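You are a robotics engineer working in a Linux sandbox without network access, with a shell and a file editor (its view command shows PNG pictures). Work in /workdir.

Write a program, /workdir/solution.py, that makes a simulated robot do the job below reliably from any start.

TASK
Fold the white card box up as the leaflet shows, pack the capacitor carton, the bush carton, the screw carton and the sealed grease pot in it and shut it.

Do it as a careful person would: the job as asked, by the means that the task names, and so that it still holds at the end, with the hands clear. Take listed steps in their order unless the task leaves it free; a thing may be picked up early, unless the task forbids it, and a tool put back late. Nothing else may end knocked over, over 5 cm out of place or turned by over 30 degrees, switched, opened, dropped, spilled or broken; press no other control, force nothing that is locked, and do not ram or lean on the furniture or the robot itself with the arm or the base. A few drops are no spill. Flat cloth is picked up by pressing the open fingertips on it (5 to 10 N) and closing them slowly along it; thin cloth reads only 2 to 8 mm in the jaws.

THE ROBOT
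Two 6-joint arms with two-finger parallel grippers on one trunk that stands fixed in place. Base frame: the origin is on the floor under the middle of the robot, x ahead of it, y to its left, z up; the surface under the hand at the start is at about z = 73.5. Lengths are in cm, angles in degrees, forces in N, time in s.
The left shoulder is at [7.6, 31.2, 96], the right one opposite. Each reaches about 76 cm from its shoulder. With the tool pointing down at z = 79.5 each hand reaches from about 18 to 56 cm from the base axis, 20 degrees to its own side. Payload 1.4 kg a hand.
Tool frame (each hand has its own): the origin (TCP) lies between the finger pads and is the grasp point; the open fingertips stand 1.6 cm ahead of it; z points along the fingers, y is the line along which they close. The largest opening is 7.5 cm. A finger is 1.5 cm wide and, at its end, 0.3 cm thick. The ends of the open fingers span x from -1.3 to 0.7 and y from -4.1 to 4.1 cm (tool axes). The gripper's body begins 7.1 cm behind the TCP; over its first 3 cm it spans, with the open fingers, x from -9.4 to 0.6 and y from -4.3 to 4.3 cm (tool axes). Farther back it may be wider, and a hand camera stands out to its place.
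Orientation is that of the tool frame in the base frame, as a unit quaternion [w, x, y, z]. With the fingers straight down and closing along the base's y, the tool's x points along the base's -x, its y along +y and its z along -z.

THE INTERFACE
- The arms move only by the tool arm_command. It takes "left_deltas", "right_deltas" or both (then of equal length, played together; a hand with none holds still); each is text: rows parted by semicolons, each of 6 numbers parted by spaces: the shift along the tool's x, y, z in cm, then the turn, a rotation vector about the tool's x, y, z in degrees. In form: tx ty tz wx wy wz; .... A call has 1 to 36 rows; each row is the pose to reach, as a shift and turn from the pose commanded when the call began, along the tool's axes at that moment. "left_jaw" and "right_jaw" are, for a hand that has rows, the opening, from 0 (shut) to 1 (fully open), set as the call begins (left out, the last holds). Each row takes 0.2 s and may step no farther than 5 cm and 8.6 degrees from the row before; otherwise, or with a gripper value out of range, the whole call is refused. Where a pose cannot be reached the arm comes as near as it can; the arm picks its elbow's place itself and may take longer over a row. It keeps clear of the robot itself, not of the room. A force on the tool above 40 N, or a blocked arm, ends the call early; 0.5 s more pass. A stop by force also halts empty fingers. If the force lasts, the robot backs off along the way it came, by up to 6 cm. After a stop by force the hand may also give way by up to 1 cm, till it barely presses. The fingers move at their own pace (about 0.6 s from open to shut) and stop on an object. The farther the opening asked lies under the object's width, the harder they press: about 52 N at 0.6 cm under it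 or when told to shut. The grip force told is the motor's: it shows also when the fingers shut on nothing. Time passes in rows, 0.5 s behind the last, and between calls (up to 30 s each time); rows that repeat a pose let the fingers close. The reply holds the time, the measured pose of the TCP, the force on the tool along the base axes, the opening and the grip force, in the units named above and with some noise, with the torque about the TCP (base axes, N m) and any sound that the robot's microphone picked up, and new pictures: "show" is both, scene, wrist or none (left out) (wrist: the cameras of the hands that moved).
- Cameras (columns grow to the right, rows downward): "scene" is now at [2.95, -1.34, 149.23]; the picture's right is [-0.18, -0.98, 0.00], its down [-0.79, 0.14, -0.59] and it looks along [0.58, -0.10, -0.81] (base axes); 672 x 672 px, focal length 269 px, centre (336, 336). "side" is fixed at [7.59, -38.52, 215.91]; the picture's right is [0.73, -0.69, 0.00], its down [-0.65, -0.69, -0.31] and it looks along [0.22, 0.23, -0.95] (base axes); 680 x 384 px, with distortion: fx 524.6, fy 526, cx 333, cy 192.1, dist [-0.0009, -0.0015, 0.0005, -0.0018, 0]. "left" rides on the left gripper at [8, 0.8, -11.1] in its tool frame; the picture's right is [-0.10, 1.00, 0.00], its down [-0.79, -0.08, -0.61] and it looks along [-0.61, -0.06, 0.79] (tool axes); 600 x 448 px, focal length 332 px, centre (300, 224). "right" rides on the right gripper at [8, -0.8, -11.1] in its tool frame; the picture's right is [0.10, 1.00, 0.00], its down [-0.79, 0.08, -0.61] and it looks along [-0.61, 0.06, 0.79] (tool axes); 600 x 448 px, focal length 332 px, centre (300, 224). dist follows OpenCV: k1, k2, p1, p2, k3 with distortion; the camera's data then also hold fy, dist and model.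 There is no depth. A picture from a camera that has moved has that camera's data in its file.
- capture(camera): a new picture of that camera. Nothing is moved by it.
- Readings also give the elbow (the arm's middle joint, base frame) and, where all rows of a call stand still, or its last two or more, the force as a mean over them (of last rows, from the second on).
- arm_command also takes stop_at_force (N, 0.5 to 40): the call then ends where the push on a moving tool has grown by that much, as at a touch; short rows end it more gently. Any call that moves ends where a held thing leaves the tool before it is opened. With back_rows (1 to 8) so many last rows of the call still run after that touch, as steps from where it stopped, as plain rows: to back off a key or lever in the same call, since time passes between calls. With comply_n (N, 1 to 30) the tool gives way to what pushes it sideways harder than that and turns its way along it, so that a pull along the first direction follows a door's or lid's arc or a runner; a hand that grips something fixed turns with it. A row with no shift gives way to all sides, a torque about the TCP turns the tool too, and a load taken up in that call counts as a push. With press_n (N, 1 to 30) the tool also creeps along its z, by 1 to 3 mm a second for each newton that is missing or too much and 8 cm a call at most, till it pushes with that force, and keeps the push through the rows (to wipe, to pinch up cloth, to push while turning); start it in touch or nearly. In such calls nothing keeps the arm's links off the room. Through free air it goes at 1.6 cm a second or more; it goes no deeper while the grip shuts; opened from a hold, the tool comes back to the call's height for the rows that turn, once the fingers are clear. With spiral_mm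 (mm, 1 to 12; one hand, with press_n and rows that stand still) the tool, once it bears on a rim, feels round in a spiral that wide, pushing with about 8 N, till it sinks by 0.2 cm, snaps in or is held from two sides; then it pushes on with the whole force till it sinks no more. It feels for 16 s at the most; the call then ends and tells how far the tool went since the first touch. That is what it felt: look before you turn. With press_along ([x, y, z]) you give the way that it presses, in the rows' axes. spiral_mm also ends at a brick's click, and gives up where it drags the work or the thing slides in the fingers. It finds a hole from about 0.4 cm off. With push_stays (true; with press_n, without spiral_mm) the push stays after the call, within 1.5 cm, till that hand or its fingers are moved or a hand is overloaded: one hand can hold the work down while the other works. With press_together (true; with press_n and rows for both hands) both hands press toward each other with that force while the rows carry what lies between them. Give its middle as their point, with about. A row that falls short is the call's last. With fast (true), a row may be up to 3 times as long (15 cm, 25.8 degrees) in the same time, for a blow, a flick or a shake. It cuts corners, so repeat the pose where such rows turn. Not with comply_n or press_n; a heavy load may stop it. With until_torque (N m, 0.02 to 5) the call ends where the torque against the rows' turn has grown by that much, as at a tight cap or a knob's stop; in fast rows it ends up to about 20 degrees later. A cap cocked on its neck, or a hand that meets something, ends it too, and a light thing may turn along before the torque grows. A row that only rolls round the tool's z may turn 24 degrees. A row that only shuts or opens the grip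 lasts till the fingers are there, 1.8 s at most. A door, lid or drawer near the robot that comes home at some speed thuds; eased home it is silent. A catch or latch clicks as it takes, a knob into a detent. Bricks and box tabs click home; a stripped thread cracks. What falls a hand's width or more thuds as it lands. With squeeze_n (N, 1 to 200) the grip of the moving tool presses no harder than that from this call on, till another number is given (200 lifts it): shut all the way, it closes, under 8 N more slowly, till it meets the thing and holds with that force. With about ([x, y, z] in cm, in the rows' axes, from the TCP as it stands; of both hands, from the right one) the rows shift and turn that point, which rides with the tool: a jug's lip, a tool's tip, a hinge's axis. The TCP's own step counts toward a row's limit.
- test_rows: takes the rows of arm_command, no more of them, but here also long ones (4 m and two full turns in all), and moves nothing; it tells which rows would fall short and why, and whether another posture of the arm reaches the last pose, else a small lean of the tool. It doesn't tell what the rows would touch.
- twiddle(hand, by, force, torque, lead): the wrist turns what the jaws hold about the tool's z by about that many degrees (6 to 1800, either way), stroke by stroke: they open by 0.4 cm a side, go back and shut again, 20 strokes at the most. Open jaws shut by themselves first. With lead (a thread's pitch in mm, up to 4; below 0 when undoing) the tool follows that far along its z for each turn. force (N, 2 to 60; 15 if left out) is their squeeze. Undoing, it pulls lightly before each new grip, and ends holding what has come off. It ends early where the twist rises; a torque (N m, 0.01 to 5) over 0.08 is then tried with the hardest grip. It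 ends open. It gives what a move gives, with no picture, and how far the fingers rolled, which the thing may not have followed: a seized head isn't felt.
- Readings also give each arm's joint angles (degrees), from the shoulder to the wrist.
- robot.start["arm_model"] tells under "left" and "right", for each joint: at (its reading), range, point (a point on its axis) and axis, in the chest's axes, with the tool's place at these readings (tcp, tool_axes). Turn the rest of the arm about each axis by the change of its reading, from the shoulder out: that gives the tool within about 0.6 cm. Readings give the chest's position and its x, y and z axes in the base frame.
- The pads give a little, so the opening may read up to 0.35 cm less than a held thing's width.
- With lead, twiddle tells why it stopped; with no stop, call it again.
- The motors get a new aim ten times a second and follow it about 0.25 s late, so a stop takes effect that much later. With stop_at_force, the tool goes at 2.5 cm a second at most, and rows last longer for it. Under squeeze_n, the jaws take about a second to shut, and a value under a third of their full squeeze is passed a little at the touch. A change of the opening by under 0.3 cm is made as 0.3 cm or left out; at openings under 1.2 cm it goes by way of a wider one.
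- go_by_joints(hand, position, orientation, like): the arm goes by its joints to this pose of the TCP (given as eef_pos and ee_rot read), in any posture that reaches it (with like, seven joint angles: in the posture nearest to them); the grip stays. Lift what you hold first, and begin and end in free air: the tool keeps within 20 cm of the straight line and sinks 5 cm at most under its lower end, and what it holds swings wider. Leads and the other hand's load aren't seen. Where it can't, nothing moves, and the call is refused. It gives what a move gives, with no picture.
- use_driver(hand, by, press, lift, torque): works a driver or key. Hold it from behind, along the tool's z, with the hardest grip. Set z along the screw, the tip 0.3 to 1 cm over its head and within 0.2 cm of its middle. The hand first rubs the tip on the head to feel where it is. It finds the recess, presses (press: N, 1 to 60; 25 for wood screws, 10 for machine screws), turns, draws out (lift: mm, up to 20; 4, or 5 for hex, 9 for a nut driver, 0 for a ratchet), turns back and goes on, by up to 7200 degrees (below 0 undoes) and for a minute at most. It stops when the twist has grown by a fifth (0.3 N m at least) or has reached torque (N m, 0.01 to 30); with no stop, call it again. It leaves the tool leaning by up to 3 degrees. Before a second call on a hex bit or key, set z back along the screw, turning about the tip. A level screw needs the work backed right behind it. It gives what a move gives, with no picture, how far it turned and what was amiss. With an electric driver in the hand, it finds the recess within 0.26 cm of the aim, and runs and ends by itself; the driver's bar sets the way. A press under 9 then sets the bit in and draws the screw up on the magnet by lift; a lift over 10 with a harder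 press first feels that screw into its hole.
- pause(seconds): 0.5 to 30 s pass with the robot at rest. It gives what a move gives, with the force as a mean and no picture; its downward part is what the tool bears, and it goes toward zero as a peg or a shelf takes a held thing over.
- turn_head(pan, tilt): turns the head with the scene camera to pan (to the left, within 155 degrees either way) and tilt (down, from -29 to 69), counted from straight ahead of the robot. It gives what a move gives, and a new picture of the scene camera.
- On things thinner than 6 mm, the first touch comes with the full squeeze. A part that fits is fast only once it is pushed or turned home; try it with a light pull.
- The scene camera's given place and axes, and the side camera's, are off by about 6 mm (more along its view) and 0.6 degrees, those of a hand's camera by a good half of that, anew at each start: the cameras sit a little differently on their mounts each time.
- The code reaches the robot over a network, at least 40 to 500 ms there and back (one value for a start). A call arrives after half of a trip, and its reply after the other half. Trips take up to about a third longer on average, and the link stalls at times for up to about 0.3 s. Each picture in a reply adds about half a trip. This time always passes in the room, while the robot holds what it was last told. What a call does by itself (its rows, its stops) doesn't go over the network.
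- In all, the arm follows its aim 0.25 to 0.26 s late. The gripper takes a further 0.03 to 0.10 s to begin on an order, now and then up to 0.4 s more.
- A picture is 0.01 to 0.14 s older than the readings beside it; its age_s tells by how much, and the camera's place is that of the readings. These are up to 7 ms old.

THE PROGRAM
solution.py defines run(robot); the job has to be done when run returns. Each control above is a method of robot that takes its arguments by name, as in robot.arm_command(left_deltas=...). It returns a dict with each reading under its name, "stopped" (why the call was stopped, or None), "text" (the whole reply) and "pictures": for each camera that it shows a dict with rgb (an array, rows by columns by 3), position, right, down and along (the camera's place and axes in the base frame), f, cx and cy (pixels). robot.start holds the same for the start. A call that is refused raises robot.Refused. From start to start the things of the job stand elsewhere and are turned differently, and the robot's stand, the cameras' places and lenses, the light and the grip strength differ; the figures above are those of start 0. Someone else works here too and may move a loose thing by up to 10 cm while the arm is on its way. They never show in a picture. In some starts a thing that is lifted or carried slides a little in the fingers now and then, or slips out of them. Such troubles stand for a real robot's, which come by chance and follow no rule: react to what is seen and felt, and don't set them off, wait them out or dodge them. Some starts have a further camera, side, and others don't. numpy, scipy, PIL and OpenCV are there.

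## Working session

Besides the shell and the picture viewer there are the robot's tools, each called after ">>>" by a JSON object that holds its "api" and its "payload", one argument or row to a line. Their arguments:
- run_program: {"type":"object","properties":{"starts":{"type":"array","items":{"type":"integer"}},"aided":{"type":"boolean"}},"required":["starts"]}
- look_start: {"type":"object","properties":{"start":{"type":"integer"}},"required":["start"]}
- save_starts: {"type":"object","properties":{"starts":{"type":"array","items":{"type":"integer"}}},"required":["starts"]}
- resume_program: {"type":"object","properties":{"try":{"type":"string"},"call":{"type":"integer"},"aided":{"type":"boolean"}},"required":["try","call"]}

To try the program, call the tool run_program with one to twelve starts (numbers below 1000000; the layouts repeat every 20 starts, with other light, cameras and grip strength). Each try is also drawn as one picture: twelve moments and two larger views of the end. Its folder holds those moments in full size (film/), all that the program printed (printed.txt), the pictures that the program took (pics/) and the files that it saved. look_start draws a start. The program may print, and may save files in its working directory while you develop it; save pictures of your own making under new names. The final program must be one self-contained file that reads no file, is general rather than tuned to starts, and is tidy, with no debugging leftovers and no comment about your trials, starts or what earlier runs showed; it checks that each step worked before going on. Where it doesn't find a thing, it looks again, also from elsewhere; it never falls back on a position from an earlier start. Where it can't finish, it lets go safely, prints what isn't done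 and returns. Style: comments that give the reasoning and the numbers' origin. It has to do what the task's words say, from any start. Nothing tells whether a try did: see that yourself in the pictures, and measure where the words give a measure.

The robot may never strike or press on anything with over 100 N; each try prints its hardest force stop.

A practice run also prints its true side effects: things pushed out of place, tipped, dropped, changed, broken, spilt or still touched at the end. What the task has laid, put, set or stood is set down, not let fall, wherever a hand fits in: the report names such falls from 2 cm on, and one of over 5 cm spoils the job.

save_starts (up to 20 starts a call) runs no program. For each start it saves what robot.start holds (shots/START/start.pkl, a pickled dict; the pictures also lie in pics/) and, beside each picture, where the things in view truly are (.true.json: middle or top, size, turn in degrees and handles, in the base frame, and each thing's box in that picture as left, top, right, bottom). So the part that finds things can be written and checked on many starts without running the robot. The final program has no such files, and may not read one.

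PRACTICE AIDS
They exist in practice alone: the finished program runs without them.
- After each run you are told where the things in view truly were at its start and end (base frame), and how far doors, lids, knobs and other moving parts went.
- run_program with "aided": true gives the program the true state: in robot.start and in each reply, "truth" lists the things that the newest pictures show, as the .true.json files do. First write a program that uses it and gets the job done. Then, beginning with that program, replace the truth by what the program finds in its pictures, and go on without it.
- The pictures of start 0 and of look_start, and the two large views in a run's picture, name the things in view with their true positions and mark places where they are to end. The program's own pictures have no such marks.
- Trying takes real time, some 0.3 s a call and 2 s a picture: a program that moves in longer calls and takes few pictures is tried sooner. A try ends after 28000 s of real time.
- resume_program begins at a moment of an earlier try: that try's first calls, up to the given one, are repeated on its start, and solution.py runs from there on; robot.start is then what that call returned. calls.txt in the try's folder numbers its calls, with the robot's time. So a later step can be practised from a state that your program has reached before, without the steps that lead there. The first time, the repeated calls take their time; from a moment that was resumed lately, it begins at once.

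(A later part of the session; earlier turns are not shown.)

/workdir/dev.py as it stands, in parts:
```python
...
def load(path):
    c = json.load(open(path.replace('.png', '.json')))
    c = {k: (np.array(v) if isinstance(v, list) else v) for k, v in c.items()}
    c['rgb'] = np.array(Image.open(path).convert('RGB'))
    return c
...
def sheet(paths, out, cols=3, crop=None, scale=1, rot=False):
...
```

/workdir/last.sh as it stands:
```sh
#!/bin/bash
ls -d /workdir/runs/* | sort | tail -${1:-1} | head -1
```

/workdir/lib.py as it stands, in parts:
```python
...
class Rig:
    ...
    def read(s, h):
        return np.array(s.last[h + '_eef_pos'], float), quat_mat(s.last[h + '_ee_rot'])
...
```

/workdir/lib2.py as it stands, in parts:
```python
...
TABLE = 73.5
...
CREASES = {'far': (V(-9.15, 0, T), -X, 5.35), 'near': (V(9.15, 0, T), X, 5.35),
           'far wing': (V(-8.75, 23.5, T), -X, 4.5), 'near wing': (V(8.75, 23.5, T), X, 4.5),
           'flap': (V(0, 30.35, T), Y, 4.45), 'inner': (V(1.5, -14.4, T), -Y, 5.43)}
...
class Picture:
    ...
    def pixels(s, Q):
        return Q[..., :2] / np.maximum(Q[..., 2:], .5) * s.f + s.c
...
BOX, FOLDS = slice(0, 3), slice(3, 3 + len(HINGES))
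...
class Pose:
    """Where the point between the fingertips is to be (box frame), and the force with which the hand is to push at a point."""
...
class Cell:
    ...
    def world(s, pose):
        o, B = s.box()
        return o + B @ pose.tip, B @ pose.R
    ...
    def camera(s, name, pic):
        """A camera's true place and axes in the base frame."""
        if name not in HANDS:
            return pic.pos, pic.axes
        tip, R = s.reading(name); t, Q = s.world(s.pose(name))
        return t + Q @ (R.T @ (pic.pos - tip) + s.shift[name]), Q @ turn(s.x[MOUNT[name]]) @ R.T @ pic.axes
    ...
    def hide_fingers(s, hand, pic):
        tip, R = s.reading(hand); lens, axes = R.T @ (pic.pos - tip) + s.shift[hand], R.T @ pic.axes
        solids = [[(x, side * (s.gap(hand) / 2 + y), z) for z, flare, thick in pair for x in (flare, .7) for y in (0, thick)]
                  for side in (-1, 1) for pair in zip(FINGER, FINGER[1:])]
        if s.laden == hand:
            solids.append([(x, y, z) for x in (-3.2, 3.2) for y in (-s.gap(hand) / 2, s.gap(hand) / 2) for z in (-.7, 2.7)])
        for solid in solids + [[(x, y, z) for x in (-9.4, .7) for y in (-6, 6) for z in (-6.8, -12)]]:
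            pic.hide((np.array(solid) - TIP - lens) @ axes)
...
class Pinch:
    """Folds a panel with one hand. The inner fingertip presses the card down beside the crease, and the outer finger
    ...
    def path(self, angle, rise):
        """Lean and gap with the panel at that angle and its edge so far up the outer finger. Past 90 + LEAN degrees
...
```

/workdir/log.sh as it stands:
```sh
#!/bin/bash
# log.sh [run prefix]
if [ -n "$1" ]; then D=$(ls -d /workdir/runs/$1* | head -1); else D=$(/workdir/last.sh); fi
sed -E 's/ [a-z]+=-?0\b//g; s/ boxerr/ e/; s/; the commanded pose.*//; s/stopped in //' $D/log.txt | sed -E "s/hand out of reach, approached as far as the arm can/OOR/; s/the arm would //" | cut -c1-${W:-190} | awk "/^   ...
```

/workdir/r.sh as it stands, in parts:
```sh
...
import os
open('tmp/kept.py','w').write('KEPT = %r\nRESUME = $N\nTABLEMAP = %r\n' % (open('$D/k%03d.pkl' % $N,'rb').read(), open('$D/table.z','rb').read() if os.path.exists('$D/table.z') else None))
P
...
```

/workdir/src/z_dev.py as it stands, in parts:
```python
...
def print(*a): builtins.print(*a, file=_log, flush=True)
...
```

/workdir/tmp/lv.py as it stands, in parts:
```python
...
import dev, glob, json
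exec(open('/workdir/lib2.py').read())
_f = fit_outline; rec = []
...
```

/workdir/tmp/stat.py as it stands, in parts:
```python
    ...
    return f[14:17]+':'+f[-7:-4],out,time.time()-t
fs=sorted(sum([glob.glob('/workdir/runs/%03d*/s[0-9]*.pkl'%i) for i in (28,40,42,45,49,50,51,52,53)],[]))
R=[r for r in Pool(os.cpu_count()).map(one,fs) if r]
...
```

```bash
cd /workdir; W=175 ./log.sh 083_start40 | grep -v "^[0-9]* [a-z ]* ok +0" | tail -32 | cut -c1-175
```

```text
302 75 102 [ 1. -1. -2.] lead [-5.76  6.45] g 4.82 [ 4. -6.  5.] front 87 top 10 inner 92 near 83 far 85 nf 93 ff 89
305 76 114 [ 1. -1. -3.] lead [-5.57  5.36] g 4.82 [ 2. -3.  3.] front 90 top 12 inner 110 near 83 far 85 nf 93 ff 90
307 80 126 [ 1. -1. -3.] lead [-5.55  4.44] g 4.32 [ 3. -5.  5.] front 90 top 12 inner 125 near 83 far 85 nf 91 ff 91
   ! 309 row 2 (left hand): the held thing left the tool
311 85 138 [ 1. -2. -3.] lead [-5.67  3.23] g 3.37 [ 4. -5.  8.] front 90 top 15 inner 136 near 85 far 85 nf 90 ff 90
   ! 312 row 2 (left hand): the held thing left the tool
   ! 313 row 1 (left hand): the held thing left the tool
315 88 152 [ 1. -2. -4.] lead [-6.4  2.3] g 2.67 [-3.  5.  6.] front 90 top 26 inner 152 near 87 far 87 nf 90 ff 90
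318 shut lead [-7.9   2.27] g 0.82 [ 5. -7.  2.] front 91 top 57 inner 179 near 88 far 88 nf 90 ff 90
   ! 325 row 9 (left hand): the held thing left the tool
327 pressed [-6.16 -9.19  5.46] [-0.43  1.39 23.1 ] lead [-7.84  1.37] g 1.25 [-0. -1.  0.] front 90 top 70 inner 177 near 88 far 88 nf 90 ff 90
330 eased 0 lead [-7.81  1.42] g 1.32 [ 3. -4.  1.] front 90 top 69 inner 179 near 88 far 88 nf 90 ff 90
333 eased 0 lead [-7.88  1.29] g 1.32 [-2.  3. -0.] front 90 top 69 inner 179 near 88 far 88 nf 90 ff 90
   ! 335  ['heard: click, click']
336 eased 2 lead [-7.92  1.3 ] g 1.29 [ 2. -1.  1.] front 90 top 81 inner 179 near 89 far 89 nf 90 ff 90
339 open lead [-6.32  8.81] g 3.99 [ 3. -3. -3.] front 90 top 81 inner 179 near 89 far 89 nf 90 ff 90
===== 339 creasing the wings and the flap [front 90/90 top 80/81 inner 180/179 near 89/89 nf 90/90 nb 90/90 far 89/89 ff 90/90 fb 91/90] e 0.6 0.0 0.7 m78
340 pinch far wing room 20
350 far wing ok +1 (42, 42) 1.6 [fw 15/18] e 0.3 0.1 1.0 m82
359 far wing ok +1 (41, 42) 1.5 [fw 34/35] e 0.2 0.2 1.7 m70
369 far wing ok +1 (42, 42) 1.0 [fw 54/55] e 0.3 0.3 1.3 m72
383 far wing ok +1 (29, 29) 1.1 [fw 94/93] e 0.3 0.1 0.8 m67
383 pinch near wing room 16
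   ! 390  ['heard: thud']
399 near wing UNSURE +5 (19, 44) 10.0 [nw 13/-0] e 10.3 22.0 -117.2 m19
403 survey [ 47.5  41.  280. ] 0.53650385
404 survey [49.5 42.  90. ] 0.5545506
   ! 406  ['right OOR: row 2 (row 2: the arm is stretched; short by 2.3 cm and 1.0 degrees)']
creasing the wings and the flap: the right hand cannot get to where it is needed
===== 407 creasing the wings and the flap [front 90/90 top 80/81 inner 180/179 near 89/89 nf 90/90 nb 90/90 nw 13/-0 far 89/89 ff 90/90 fb 91/90 fw 94/93] e 18.1 84.0 156.0 m2
   ! 408  ['right OOR: row 5 (row 5: the arm is stretched; short by 2.3 cm and 3.0 degrees)']
creasing the wings and the flap: the right hand cannot get to where it is needed
```

```bash
cd /workdir && grep -n "place\|=====" runs/083_start40/log.txt | cut -c1-130; sed -n 384,392p runs/083_start40/calls.txt | cut -c1-260; ls runs/083_start40/film; python3 - <<'E'
import cv2,glob,numpy as np
fs=sorted(glob.glob('runs/083_start40/v*.jpg'))
fs=[f for f in fs if 380<=int(f[-7:-4])<=396][:4]
print(fs)
cv2.imwrite('tmp/a.png',np.hstack([cv2.resize(cv2.imread(f),None,fx=.6,fy=.6) for f in fs]))
E
```

```text
1:===== 0 finding the card [] boxerr -50.9 21.1 -151.0 m0
3:===== 3 the side walls [] boxerr 0.6 -0.4 -1.0 m0
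6:7 place [ 42.   -20.   150.13] [ 42.   -20.   150.13] off [-9.52  0.99  0.  ] [] boxerr 0.6 0.1 -0.9 m121
7:17 place [ 42.  -20.  154.9] [ 42.  -20.  154.9] off [-1.78 -0.22  0.  ] [] boxerr 0.6 0.5 -0.1 m216
15:80 place [ 44. -18. 165.] [ 44. -18. 165.] off [1.99 1.71 7.62] [far 90/87 ff -0/-13 fb 0/-13] boxerr 0.4 0.3 0.4 m86
17:88 place [ 44. -18. 165.] [ 44. -18. 165.] off [-0.17 -0.24  0.69] [far 88/88 ff -0/-13 fb 0/-13] boxerr 0.5 0.6 0.3 m133
26:===== 159 the ears [near 84/82 far 88/87 ff 0/-13 fb 0/-13] boxerr 0.1 0.3 0.2 m115
27:159 place [ 42. -20. 180.] [ 42. -20. 180.] off [-3.33 -1.47 16.85] [near 84/82 far 88/87 ff 0/-13 fb 0/-13] boxerr 0.1 0.3 0.2
29:167 place [ 42. -20. 180.] [ 42. -20. 180.] off [0.01 0.33 0.34] [near 85/83 far 87/87 ff 0/-13 fb 0/-13] boxerr 0.3 0.2 0.7 m1
36:===== 215 the front wall [near 75/76 nf 94/93 nb 90/90 far 82/82 ff 89/89 fb 91/91] boxerr 0.4 0.6 1.0 m104
66:===== 339 creasing the wings and the flap [front 90/90 top 80/81 inner 180/179 near 89/89 nf 90/90 nb 90/90 far 89/89 ff 90/90 
79:===== 407 creasing the wings and the flap [front 90/90 top 80/81 inner 180/179 near 89/89 nf 90/90 nb 90/90 nw 13/-0 far 89/89 
384 748.4 s arm_command
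385 748.6 s capture
386 750.6 s arm_command
387 752.2 s arm_command
388 753.2 s arm_command
389 754.2 s arm_command
390 755.1 s arm_command
391 756.1 s arm_command
392 757.7 s arm_command
00_0s.png
01_34s.png
02_81s.png
03_104s.png
04_146s.png
05_209s.png
06_290s.png
07_408s.png
08_569s.png
09_670s.png
10_787s.png
11_806s.png
['runs/083_start40/v383.jpg', 'runs/083_start40/v385.jpg', 'runs/083_start40/v395.jpg']
```

View /workdir/tmp/a.png

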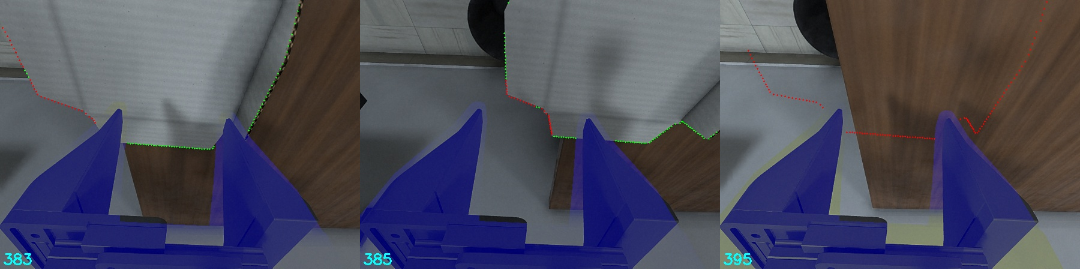

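```bash
cd /workdir && cat > tmp/edge.py <<'E'
import sys; sys.path.append('/workdir')
import dev, glob, pickle, zlib
exec(open('/workdir/lib2.py').read())
ims = []
for r in sys.argv[1:]:
    r = glob.glob('runs/' + r + '*')[0]
    edge = pickle.loads(zlib.decompress(open(r + '/table.z', 'rb').read()))[0]
    best = None
    for f in sorted(glob.glob(r + '/s[0-9]*.pkl')):
        d = pickle.load(open(f, 'rb'))
        if d['hand'] != 'right': continue
        class R0: start = d['last']
        c = Cell(R0); c.x, c.shift = d['x'], d['shift']
        pic = Picture(dict(d['pic'], rgb=cv2.imdecode(d['pic']['rgb'], 1)))
        eye, axes = c.camera('right', pic)
        G = np.stack(np.meshgrid(np.arange(50, 20, -.125), np.arange(10, -60, -.125), indexing='ij'), -1)
        Q = (np.dstack([G, np.full(G.shape[:2], TABLE)]) - eye) @ axes
        u = pic.pixels(Q).astype('f'); c.hide_fingers('right', pic)
        im = cv2.remap(pic.rgb, u[..., 0], u[..., 1], 1); fr = cv2.remap(pic.free, u[..., 0], u[..., 1], 0) * (Q[..., 2] > 3)
        if best is None: best = np.zeros_like(im); n = np.full(fr.shape, -1e9)
        w = np.where((fr > 0) & (im[..., 2] < 150), -np.linalg.norm(G - eye[:2] + (3, 0), axis=-1), -1e9) - 100 * (int(f[-7:-4]) > 200)
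        best[w > n] = im[w > n]; n = np.maximum(n, w)
    for x in range(22, 50, 2): best[int((50 - x) * 8), :20 if x % 10 else 60] = (255, 255, 0)
    k = int((50 - edge[0]) * 8); cv2.line(best, (0, int((50 - edge[0] - 10 * edge[1]) * 8)), (560, int((50 - edge[0] + 60 * edge[1]) * 8)), (0, 255, 0))
    cv2.putText(best, r[-2:] + ' %.1f' % edge[0], (70, 18), 0, .6, (0, 255, 255), 2); ims.append(best)
dev.sheet(ims, '/workdir/tmp/a.png', cols=2)
E
python3 tmp/edge.py 083_start40 083_start55 083_start46 083_start49
```

```text
(no output)
```

View /workdir/tmp/a.png

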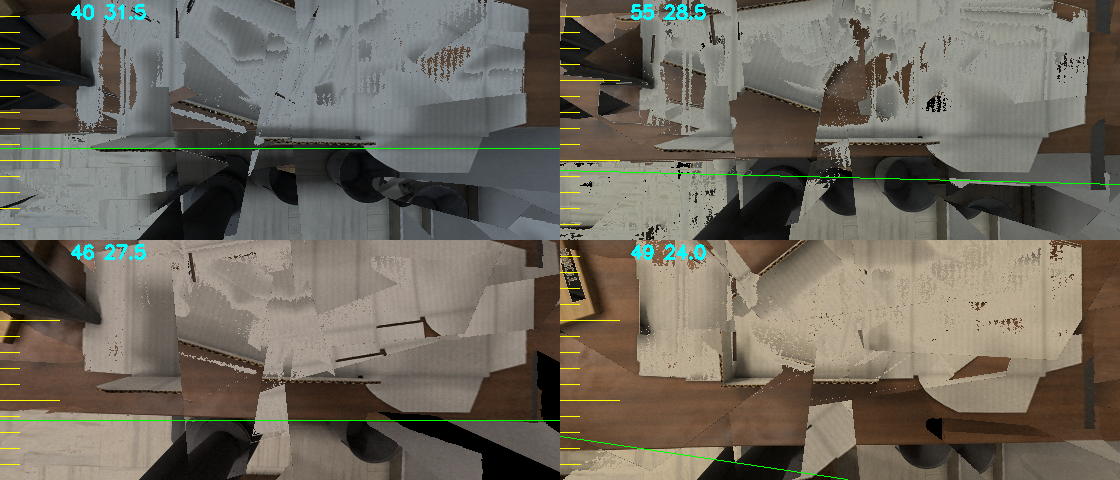

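```bash
cd /workdir && cat > tmp/scan5.py <<'E'
exec(open('lib2.py').read())
import pickle, builtins
class R0: start = pickle.load(open('shots/8/start.pkl','rb'))
c = Cell(R0); c.n = 0
def room(name):
    out = []
    global print
    print = lambda *a: out.append(a)
    Pinch(c, 'right', name); print = builtins.print
    return float(out[0][3].split()[1])
for name, yaws, y in (('near wing', (180, 190, 200, 210), -20), ('near wing', (190, 200), -26), ('far wing', (180, 190, 200), -20), ('flap', (180, 190, 200), -20), ('near', (145, 155, 165), -18), ('near', (155, 165), -12)):
    for yaw in yaws:
        row = []
        for x in range(38, 51, 2):
            c.x[BOX] = x, y, yaw
            row.append('%4.1f:%3.0f' % (c.world(Pose(CREASES[name][0], np.eye(3)))[0][0], room(name)))
        print(name, y, yaw, ' '.join(row))
E
python3 tmp/scan5.py
```

```text
near wing -20 180 29.2: 14 31.2: 18 33.2: 14 35.2: 10 37.2:  5 39.2: -1 41.2: -7
near wing -20 190 33.5: 18 35.5: 16 37.5: 14 39.5: 10 41.5:  4 43.5: -3 45.5:-10
near wing -20 200 37.8: 17 39.8: 16 41.8: 14 43.8: 11 45.8:  3 47.8:-13 49.8:-16
near wing -20 210 42.2: 17 44.2: 16 46.2: 14 48.2: 12 50.2: -3 52.2:-23 54.2:-25
near wing -26 190 33.5: 18 35.5: 17 37.5: 16 39.5: 14 41.5:  7 43.5: -2 45.5:-11
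near wing -26 200 37.8: 17 39.8: 16 41.8: 16 43.8: 14 45.8:  7 47.8:-17 49.8:-22
far wing -20 180 46.8: 20 48.8: 20 50.8: 20 52.8: 20 54.8: 19 56.8: 11 58.8:-20
far wing -20 190 50.7: 20 52.7: 20 54.7: 20 56.7: 17 58.7:  9 60.7:-19 62.7:-35
far wing -20 200 54.3: 20 56.3: 18 58.3: 16 60.3: 10 62.3: -6 64.3:-30 66.3:-46
flap -20 180 38.0: 20 40.0: 20 42.0: 20 44.0: 20 46.0: 20 48.0: 20 50.0: 20
flap -20 190 43.3: 20 45.3: 20 47.3: 20 49.3: 20 51.3: 20 53.3: 18 55.3: 18
flap -20 200 48.4: 20 50.4: 20 52.4: 20 54.4: 18 56.4: 17 58.4: 16 60.4: 14
near -18 145 30.5: 20 32.5: 20 34.5: 20 36.5: 20 38.5: 20 40.5: 19 42.5: 18
near -18 155 29.7: 18 31.7: 20 33.7: 20 35.7: 20 37.7: 18 39.7: 17 41.7: 16
near -18 165 29.2: 16 31.2: 20 33.2: 20 35.2: 18 37.2: 16 39.2: 14 41.2: 11
near -12 155 29.7: 18 31.7: 20 33.7: 20 35.7: 20 37.7: 18 39.7: 17 41.7: 17
near -12 165 29.2: 16 31.2: 20 33.2: 20 35.2: 18 37.2: 17 39.2: 16 41.2: 14
```

```bash
cd /workdir; ls; wc -l src/*; cat b.sh; cat log.sh; cat r.sh
```

```text
__pycache__
b.sh
base.py
dev.py
devv.py
exp
kin.py
last.sh
lib.py
lib2.py
log.sh
mk.sh
mklib.sh
model.py
pics
r.sh
replay.py
runs
sh.py
shots
solution.py
src
start0
tmp
vis.py
   28 src/a_head.py
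   50 src/b_kin.py
   38 src/c_model.py
  113 src/d_vis.py
   88 src/d_wroom.py
  207 src/e_cell.py
  148 src/f_place.py
  146 src/g_pinch.py
   88 src/h_ears.py
  140 src/i_front.py
  251 src/j_pack.py
  190 src/k_lid.py
   41 src/m_run.py
   72 src/z_dev.py
 1600 total
#!/bin/bash
cd /workdir; cat src/[a-y]_*.py src/z_dev.py "$@" > solution.py; python3 -m py_compile solution.py; cat src/[a-y]_*.py > lib2.py
#!/bin/bash
# log.sh [run prefix]
if [ -n "$1" ]; then D=$(ls -d /workdir/runs/$1* | head -1); else D=$(/workdir/last.sh); fi
sed -E 's/ [a-z]+=-?0\b//g; s/ boxerr/ e/; s/; the commanded pose.*//; s/stopped in //' $D/log.txt | sed -E "s/hand out of reach, approached as far as the arm can/OOR/; s/the arm would //" | cut -c1-${W:-190} | awk "/^   !/{n++; if(n>3) next; print; next} {n=0; print}"
#!/bin/bash
# r.sh <run prefix> <call> files... : build a solution that resumes with the estimate kept at that call
cd /workdir; D=$(ls -d runs/$1*); N=$2; shift; shift
python3 - <<P
import pickle
import os
open('tmp/kept.py','w').write('KEPT = %r\nRESUME = $N\nTABLEMAP = %r\n' % (open('$D/k%03d.pkl' % $N,'rb').read(), open('$D/table.z','rb').read() if os.path.exists('$D/table.z') else None))
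P
./b.sh tmp/kept.py "$@"
```

```bash
cd /workdir; cat src/a_head.py src/b_kin.py src/c_model.py
```

```text
import re
import numpy as np, cv2
from scipy.spatial.transform import Rotation
TABLE = 73.5
def V(*a):
    return np.array(a, float)
X, Y, Z = np.eye(3)
def unit(v):
    return v / np.linalg.norm(v)
def turn(vector):
    """Matrix of a rotation vector in degrees."""
    return cv2.Rodrigues(np.radians(V(*vector)))[0]
def rot(axis, degrees):
    return turn(unit(axis) * degrees)
def turn_between(A, B):
    """Rotation vector in degrees, in A's axes, that takes A to B."""
    return np.degrees(Rotation.from_matrix(A.T @ B).as_rotvec())
def frame(z, x):
    z = unit(z); x = unit(x - z * (x @ z))
    return np.column_stack([x, np.cross(z, x), z])
def cos(degrees):
    return np.cos(np.radians(degrees))
def sin(degrees):
    return np.sin(np.radians(degrees))
class Trouble(Exception):
    pass
class Slipped(Trouble):
    pass
HANDS = ('left', 'right')
SIDE = {'left': -1, 'right': 1}
TIP = V(.2, 0, 1.6)
WRIST = V(4.4, 0, 16.65) + TIP
# Sections through a finger, from the tip up: tool z, the flaring edge's x, thickness. The straight edge is at x = 0.7.
FINGER = [(1.6, -.4, .3), (-1.0, -3.4, .7), (-4.8, -9.4, 2.0), (-7.5, -9.4, 2.2)]
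LIMITS = np.array([[-148, 173], [-88, 118], [20, 175], [-88, 88], [2, 178], [-118, 118]], float)
STIFFNESS = V(300, 280, 250, 17, 17, 13)
def arm(hand, tip, R):
    """Joint angles, joint axes and a point on each axis for a pose of the fingertips; out of reach, the elbow is straight."""
    side = SIDE[hand]; base = V(6, -30 * side, 96)
    wrist = tip - R @ WRIST
    ahead = unit((wrist - base) * (1, 1, 0)); across = np.cross(Z, ahead)
    z = R[:, 2]; link = unit(z - across * (z @ across))
    shoulder, fourth = base + 2 * ahead, wrist - 7.4 * link
    a, b = (fourth - shoulder) @ ahead, (fourth - shoulder)[2]
    c = (a * a + b * b - 26.4 ** 2 - 25.23 ** 2) / (2 * 26.4 * 25.23)
    bend = np.degrees(np.arccos(np.clip(c, -1, 1)))
    q2 = np.degrees(np.arctan2(a, b) - np.arctan2(25.23 * sin(bend), 26.4 + 25.23 * c))
    q3 = bend + 13.77 - 100 * max(c - 1, 0)
    q4 = (np.degrees(np.arctan2(link @ ahead, link[2])) - q2 - q3 + 180) % 360 - 180
    q5 = 90 - side * np.degrees(np.arcsin(np.clip(z @ across, -1, 1)))
    fifth = np.cross(across, link)
    q6 = side * np.degrees(np.arctan2(np.cross(fifth, R[:, 0]) @ z, fifth @ R[:, 0]))
    q1 = side * np.degrees(np.arctan2(ahead[1], ahead[0]))
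    elbow = shoulder + 26.4 * (ahead * sin(q2) + Z * cos(q2))
    return (V(q1, q2, q3, q4, q5, q6), np.array([Z, across, across, across, fifth, z]),
            np.array([base, shoulder, elbow, fourth, wrist, wrist]))
def bent(chain, tip, R, degrees):
    """The pose after each joint of the chain has turned by so many degrees."""
    for axis, point, d in list(zip(chain[1], chain[2], degrees))[::-1]:
        Q = turn(axis * d)
        tip, R = point + Q @ (tip - point), Q @ R
    return tip, R
def torques(chain, force, at):
    return (chain[1] * np.cross((at - chain[2]) / 100, force)).sum(1)
def margin(hand, tip, R):
    """Degrees to the nearest joint limit; the wrist also has to stay clear of the robot's mounting plate (x < 15)."""
    chain = arm(hand, tip, R)
    return min((chain[0] - LIMITS[:, 0]).min(), (LIMITS[:, 1] - chain[0]).min(), (chain[2][5][0] - 24) * 4)
def rolled(hand, tip, z, roll):
    """Tool axes with z as given and the last joint at about roll."""
    R = frame(z, (V(6, -30 * SIDE[hand], 0) - tip) * (1, 1, 0))
    for _ in range(4):
        R = rot(z, (roll - arm(hand, tip, R)[0][5]) * SIDE[hand]) @ R
    return R
def eased(hand, tip, R):
    """The same axes, leant toward or away from the arm's base no more than it takes to bring them within reach."""
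    across = np.cross(Z, (tip - V(6, -30 * SIDE[hand], 0)) * (1, 1, 0))
    return max((rot(across, lean) @ R for lean in sorted(range(-40, 41, 4), key=abs)), key=lambda Q: min(margin(hand, tip, Q), 6))
T = 0.28
def mirrored(half):
    return half + [(-x, y) for x, y in half[::-1]]
def build_panels():
    P = {}
    def add(name, parent, pivot, axis, outline):
        pts = np.array(outline, float)
        if np.sum(pts[:, 0] * np.roll(pts[:, 1], -1) - pts[:, 1] * np.roll(pts[:, 0], -1)) < 0:
            pts = pts[::-1]
        P[name] = dict(parent=parent, pivot=V(*pivot, T / 2), axis=V(*axis, 0), outline=pts)
    add('floor', None, (0, 0), (1, 0), mirrored([(9.15, -8.65), (9.15, 8.65)]))
    add('front', 'floor', (0, -8.65), (-1, 0), mirrored([(9.15, -13.97), (9.15, -8.65)]))
    add('top', 'front', (0, -13.97), (-1, 0), mirrored([(8.8, -14.64), (8.8, -13.97)]))
    add('inner', 'top', (0, -14.64), (-1, 0), mirrored([(3.3, -19.83), (3.5, -20.13), (6.5, -20.13), (6.7, -19.83), (8.8, -19.83), (8.8, -14.64)]))
    add('back', 'floor', (0, 8.65), (1, 0), mirrored([(9.15, 8.65), (9.15, 13.9)]))
    add('lid', 'back', (0, 13.9), (1, 0), mirrored([(8.75, 13.9), (8.75, 30.35)]))
    add('flap', 'lid', (0, 30.35), (1, 0), mirrored([(8.25, 30.35), (7.1, 34.8)]))
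    for s, n in ((1, 'near'), (-1, 'far')):
        m = lambda pts: [(s * x, y) for x, y in pts]
        add(n, 'floor', (9.15 * s, 0), (0, -s), m([(9.15, -8.33), (14.5, -8.33), (14.5, 8.33), (9.15, 8.33)]))
        for e, k in ((-1, ' front'), (1, ' back')):
            add(n + k, n, (11.9 * s, 8.33 * e), (e, 0), m([(x, y * e) for x, y in [(9.45, 8.33), (14.3, 8.33), (14.3, 12.35), (13.3, 14.35), (9.45, 14.35)]]))
        add(n + ' wing', 'lid', (8.75 * s, 22), (0, -s), m([(8.75, 14.6), (9.5, 14.6), (11.2, 16.0), (12.25, 17.6), (13.25, 19.4), (13.25, 27.9), (8.75, 29.7)]))
    return P
PANELS = build_panels()
def panel_poses(angles):
    """The wall top is too narrow to be seen by itself, so the angle given for the inner wall is that of both creases together."""
    out = {}; angles = dict(angles, inner=angles['inner'] - angles['top'])
    for n, p in PANELS.items():
        if p['parent'] is None:
            out[n] = (np.eye(3), np.zeros(3)); continue
        R0, t0 = out[p['parent']]; R = rot(p['axis'], angles[n])
        out[n] = (R0 @ R, t0 + R0 @ (p['pivot'] - R @ p['pivot']))
    return out
# crease point, direction in which the panel lies, panel length
CREASES = {'far': (V(-9.15, 0, T), -X, 5.35), 'near': (V(9.15, 0, T), X, 5.35),
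           'far wing': (V(-8.75, 23.5, T), -X, 4.5), 'near wing': (V(8.75, 23.5, T), X, 4.5),
           'flap': (V(0, 30.35, T), Y, 4.45), 'inner': (V(1.5, -14.4, T), -Y, 5.43)}
```

```bash
cd /workdir; cat src/d_vis.py src/d_wroom.py
```

```text
NAMES = list(PANELS)
RANDOM = np.random.default_rng(0)
SLOTS = [np.array([(a, -8.2), (a, -7.72), (b, -7.72), (b, -8.2)]) for a, b in ((-6.7, -3.3), (3.3, 6.7))]
def panel_map():
    img = np.full((600, 320), -1, np.int16)
    for i, n in enumerate(NAMES):
        cv2.fillPoly(img, [np.round((PANELS[n]['outline'] + (16, 22)) * 160).astype(np.int32)], i, shift=4)
    return img
PANEL_MAP = panel_map()
def panel_at(xy):
    ij = np.round((np.clip(xy, -99, 99) + (16, 22)) * 10).astype(int)
    return PANEL_MAP[np.clip(ij[..., 1], 0, 599), np.clip(ij[..., 0], 0, 319)]
def cut_edges():
    rows = []
    for i, o in [(i, PANELS[n]['outline']) for i, n in enumerate(NAMES)] + [(0, s) for s in SLOTS]:
        for a, b in zip(o, np.roll(o, -1, 0)):
            length = np.linalg.norm(b - a); d = (b - a) / length
            for t in np.arange(.25, length - .2, .35):
                if panel_at(a + d * t + .16 * V(d[1], -d[0])) < 0 or any(o is s for s in SLOTS):
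                    rows.append((i, *(a + d * t), *d))
    rows = np.array(rows)
    return rows[:, 0].astype(int), rows[:, 1:3], rows[:, 3:5]
EDGE_PANEL, EDGE_XY, EDGE_DIR = cut_edges()
def stacked(angles):
    P = panel_poses(angles)
    return np.array([P[n][0] for n in NAMES]), np.array([P[n][1] for n in NAMES])
def first_hit(eye, dirs, Rs, ts):
    """first panel along each ray (box frame), or -1"""
    e = np.einsum('pji,pj->pi', Rs, eye - ts); d = np.einsum('pji,nj->pni', Rs, dirs)
    t = (np.where(e[:, 2] > T / 2, T, 0.0) - e[:, 2])[:, None] / np.where(abs(d[..., 2]) < 1e-6, 1e-6, d[..., 2])
    hit = (t > 0) & (panel_at(e[:, None, :2] + t[..., None] * d[..., :2]) == np.arange(len(Rs))[:, None])
    return np.where(hit.any(0), np.where(hit, t, np.inf).argmin(0), -1)
class Picture:
    def __init__(s, pic):
        s.rgb, s.f, s.c = pic['rgb'], pic['f'], V(pic['cx'] - .5, pic['cy'] - .5)
        s.pos = V(*pic['position'])
        s.axes = Rotation.from_matrix(np.column_stack([pic['right'], pic['down'], pic['along']])).as_matrix()
        im = s.rgb.astype('f') + 4
        s.blue = cv2.GaussianBlur(im[..., 2], (0, 0), .7)
        im = cv2.GaussianBlur(im, (0, 0), 1.0)
        s.warm = np.log(im[..., 0] / im[..., 2])
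        s.white = np.percentile(s.blue, 90)
        s.warm -= np.median(s.warm[s.blue >= s.white])
        s.free = np.ones(s.blue.shape, np.uint8)
    def hide(s, corners):
        """Leaves out the part of the picture that a solid with these corners (camera axes) covers, with 9 pixels to spare."""
        hull = cv2.convexHull(np.round(s.pixels(corners)).astype(np.int32))
        cv2.fillPoly(s.free, [hull], 0); cv2.polylines(s.free, [hull], True, 0, 18)
    def is_free(s, u):
        return cv2.remap(s.free, *np.moveaxis(np.atleast_2d(u).reshape(len(u), -1, 2).astype('f'), -1, 0), cv2.INTER_NEAREST).reshape(u.shape[:-1]) > 0
    def pixels(s, Q):
        return Q[..., :2] / np.maximum(Q[..., 2:], .5) * s.f + s.c
def edge_view(pos, axes, angles, sel=slice(None), side=None):
    """the cut edges' points in the camera's axes, on the face that the camera (box frame) sees"""
    Rs, ts = stacked(angles); k = EDGE_PANEL[sel]
    if side is None: side = np.where(np.einsum('pj,pj->p', Rs[:, :, 2], pos - ts) > T / 2, T, 0.0)[k]
    return (np.einsum('nij,nj->ni', Rs[k], np.c_[EDGE_XY[sel], side]) + ts[k] - pos) @ axes, side, Rs, ts
def find_edges(pic, pos, axes, angles, reach):
    """for each edge point that should show: its pixel, its normal and up to three steps from white to dark along it"""
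    Q, side, Rs, ts = edge_view(pos, axes, angles); k = EDGE_PANEL; u = pic.pixels(Q)
    shift = lambda d: pic.pixels(Q + np.einsum('nij,nj->ni', Rs[k], d) @ axes) - u
    t = shift(np.c_[.05 * EDGE_DIR, 0 * k]); spacing = np.linalg.norm(t, axis=1) * 7 + 1e-9
    n = t[:, ::-1] * (7, -7) / spacing[:, None]
    n *= np.sign((shift(np.c_[.05 * EDGE_DIR[:, ::-1] * (1, -1), 0 * k]) * n).sum(1))[:, None]
    band = (shift(np.c_[0 * k, 0 * k, T - 2 * side]) * n).sum(1)
    hits = lambda d: first_hit(pos, np.c_[(u + d * n - pic.c) / pic.f, np.ones(len(u))] @ axes.T, Rs, ts)
    beyond = hits(2)
    sel = np.flatnonzero((Q[:, 2] > 3) & pic.is_free(u + 3 * n) & pic.is_free(u - 3 * n) & (hits(-2.5) == k)
                         & ((beyond < 0) | (band > 1.8)))
    if len(sel) == 0: return None
    u, n = u[sel], n[sel]
    d = np.arange(-reach - 4, reach + 8.1, .5); G = (u[:, None] + n[:, None] * d[:, None]).astype('f')
    L, C = (cv2.remap(I, G[..., 0], G[..., 1], cv2.INTER_LINEAR, borderValue=np.nan) for I in (pic.blue, pic.warm))
    at = lambda A, px: A[:, 8 + int(2 * px):len(d) - 16 + int(2 * px)]
    a, b, c = (np.nan_to_num(at(L, px - 1) - at(L, px + 1)) for px in (-.5, 0, .5))
    inside = at(L, -3)
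    ok = (b >= a) & (b > c) & (b > .1 * inside) & (inside > .25 * pic.white) & (at(C, -4) < .25) & at(pic.is_free(G), 0) \
        & ((at(C, 2) - at(C, -4) > .08) | (at(L, 2) < .6 * inside))
    rank = np.argsort(np.where(ok, -b / np.nan_to_num(inside, nan=1) / (1 + (d[8:-16] / reach) ** 2), 1), 1)[:, :3]
    step = np.where(ok, d[8:-16] + .25 * (a - c) / np.minimum(a - 2 * b + c, -1e-6), 1e4)
    return sel, side[sel], u, n, np.take_along_axis(step, rank, 1), np.minimum(spacing[sel] / 4, 1)
def fit(pic, scene, count, reaches=(40, 12, 4)):
    """scene(x) gives the camera's place and axes in the box frame and the folds, for count unknowns x of unit spread"""
    x = np.zeros(count)
    for reach in reaches:
        found = find_edges(pic, *scene(x), reach)
        if found is None: return x, np.eye(count), {name: (0, 0) for name in NAMES}
        sel, side, u, n, steps, weight = found
        J = np.array([((pic.pixels(edge_view(*scene(x + e), sel, side)[0]) - u) * n).sum(1) * 100 for e in np.eye(count) * .01]).T
        tries = 60 if reach > 20 else 12 if reach > 5 else 1
        D = RANDOM.normal(size=(tries, count)) * min(1, reach / 40); D[0] = 0
        for scale in np.geomspace(max(reach / 4, 1), max(reach / 20, .8), 10):
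            e = steps - (D @ J.T)[..., None]
            e = np.take_along_axis(e, abs(e).argmin(2)[..., None], 2)[..., 0]
            w = .25 * weight / (1 + (e / scale) ** 2) ** 2 / scale ** 2
            H = np.einsum('tn,ni,nj->tij', w, J, J, optimize=True) + np.eye(count)
            score = (.125 * weight / (1 + (e / scale) ** 2)).sum(1) * 2 - ((x + D) ** 2).sum(1) / 2
            D += np.linalg.solve(H, ((w * e) @ J - x - D)[..., None])[..., 0]
        best = score.argmax(); x = x + D[best]
    good = abs(e[best]) < 1.5; k = EDGE_PANEL[sel]
    return x, np.linalg.inv(H[best]), {name: (int((good & (k == i)).sum()), int((k == i).sum())) for i, name in enumerate(NAMES)}
def find_tip(pic, guess):
    """the topmost point of a dark finger against white card"""
    u0, v0 = np.round(guess).astype(int)
    g = cv2.resize(pic.rgb[v0 - 26:v0 + 26, u0 - 26:u0 + 26, 0].astype('f'), None, fx=4, fy=4, interpolation=cv2.INTER_CUBIC)
    dark, light = np.percentile(g[-24:], 8), np.percentile(g, 80)
    if light < dark + 30: return None
    n, lab, st, _ = cv2.connectedComponentsWithStats((g < min(dark + .4 * (light - dark), 2 * dark + 10)).astype(np.uint8))
    best = [i for i in range(1, n) if st[i, 1] > 4 and st[i, 1] + st[i, 3] == len(g) and st[i, 4] > 600]
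    if len(best) != 1: return None
    m = lab == best[0]; top = np.argmax(m.sum(1) >= 8); cols = np.flatnonzero(m[top + 5])
    if len(cols) > 40: return None
    return V(u0 - 26 + (cols.mean() + .5) / 4 - .5, v0 - 26 + top / 4 - .5)


# ---------------------------------------------------------------------------------------------------------------------
# The table from above
# ---------------------------------------------------------------------------------------------------------------------

ROUND = np.array([(cos(a), sin(a)) for a in np.arange(0, 360, 15)])
GRID = .5                                                   # cm per cell of the map
GRID_XY = np.stack(np.meshgrid(np.arange(10, 90, GRID), np.arange(-80, 55, GRID), indexing='ij'), -1)


def disc(cm):
    return cv2.getStructuringElement(cv2.MORPH_ELLIPSE, (2 * int(cm / GRID) + 1,) * 2)


def panel_corners(angles):
    """Each panel's outline in the box frame."""
    return [np.c_[PANELS[n]['outline'], [0] * len(PANELS[n]['outline'])] @ R.T + t for n, (R, t) in panel_poses(angles).items()]


class TableMap:
    """The head camera's picture laid on the table's plane: where the card lies, what stands round it, where the table ends."""

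    def __init__(self, pic):
        self.eye = pic.pos
        u = pic.pixels((np.dstack([GRID_XY, np.full(GRID_XY.shape[:2], TABLE)]) - pic.pos) @ pic.axes).astype('f')
        self.green, blue, self.warm = (cv2.remap(layer, u[..., 0], u[..., 1], cv2.INTER_LINEAR)
                                       for layer in (pic.rgb[..., 1].astype('f'), pic.blue, pic.warm))
        self.white = ((self.warm < .22) & (blue > .3 * pic.white)).astype('f')

    def shadow(self, corners, box):
        """The cells that the card hides from the camera, in a square of 80 cm round its middle."""
        mask = np.zeros((161, 161), np.uint8)
        origin = V(*box[:2], TABLE)
        for points in corners:
            rays = points @ rot(Z, box[2]).T + origin - self.eye
            flat = self.eye + rays * ((TABLE - self.eye[2]) / rays[:, 2:]) - origin
            cv2.fillPoly(mask, [np.round(16 * (flat[:, 1::-1] / GRID + 80)).astype(np.int32)], 1, shift=4)
        return mask

    def find_card(self, angles):
        """The pose (x, y, yaw) at which the card's shape is most white inside and least white just outside, and that contrast."""
        corners = panel_corners(angles)
        box, yaws = V(42, -15, 0), np.arange(0, 360, 5)
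        for _ in range(2):
            found = []
            for yaw in yaws:
                inside = self.shadow(corners, V(*box[:2], yaw))
                ring = cv2.dilate(inside, disc(2.5)) - inside
                score = cv2.filter2D(self.white, -1, inside / inside.sum() - ring / ring.sum(), borderType=cv2.BORDER_REPLICATE)
                found.append((score.max(), *GRID_XY.reshape(-1, 2)[score.argmax()], yaw))
            contrast, *box = max(found)
            yaws = box[2] + np.arange(-5, 6)
        return V(*box), contrast

    def find_room(self, angles, box):
        """Maps what is in the way. The leaflet and the board are both much lighter than the table."""
        i, j = np.round((box[:2] - GRID_XY[0, 0]) / GRID).astype(int)
        card = np.pad(np.zeros(self.white.shape, np.uint8), 80)
        card[i:i + 161, j:j + 161] = self.shadow(panel_corners(angles), box)
        card = card[80:-80, 80:-80]
        covered = cv2.dilate(card, disc(1.5)) > 0
        wood = np.median(self.green[(cv2.dilate(card, disc(8)) > 0) & ~covered & (self.warm > .3)])
        light = ((self.green > wood + .42 * (np.median(self.green[card > 0]) - wood)) & ~covered).astype(np.uint8)
        self.edge = self.front_edge((self.green < .6 * wood) | (self.warm < .2), covered | (light > 0), box[0])
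        light[self.behind_edge(GRID_XY) < 0] = 0
        light = cv2.morphologyEx(cv2.morphologyEx(light, cv2.MORPH_CLOSE, disc(1)), cv2.MORPH_OPEN, disc(1.5))
        self.clearance = GRID * cv2.distanceTransform(1 - light, cv2.DIST_L2, 5)

    def front_edge(self, dark, hidden, limit):
        """The line x = a + b y in front of which the wood ends, at the dark gap under the top or at the robot's own mount."""
        columns = np.flatnonzero(abs(GRID_XY[0, :, 1] + 15) < 40)
        def share(a, b):
            rows = np.clip(np.round((a + b * GRID_XY[0, columns, 1] - GRID_XY[0, 0, 0]) / GRID).astype(int), 0, len(dark) - 1)
            seen = ~hidden[rows, columns]
            return dark[rows, columns][seen].sum() / max(seen.sum(), 20)
        for a in np.arange(limit, 12, -GRID):
            part, b = max((share(a, b), b) for b in np.linspace(-.15, .15, 13))
            if part > .7:
                return a + GRID, b
        return 12, 0

    def behind_edge(self, xy):
        return xy[..., 0] - self.edge[0] - self.edge[1] * xy[..., 1]

    def room_at(self, xy):
        ij = np.clip(np.round((xy - GRID_XY[0, 0]) / GRID).astype(int), 0, V(*self.clearance.shape).astype(int) - 1)
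        return self.clearance[ij[..., 0], ij[..., 1]]
```

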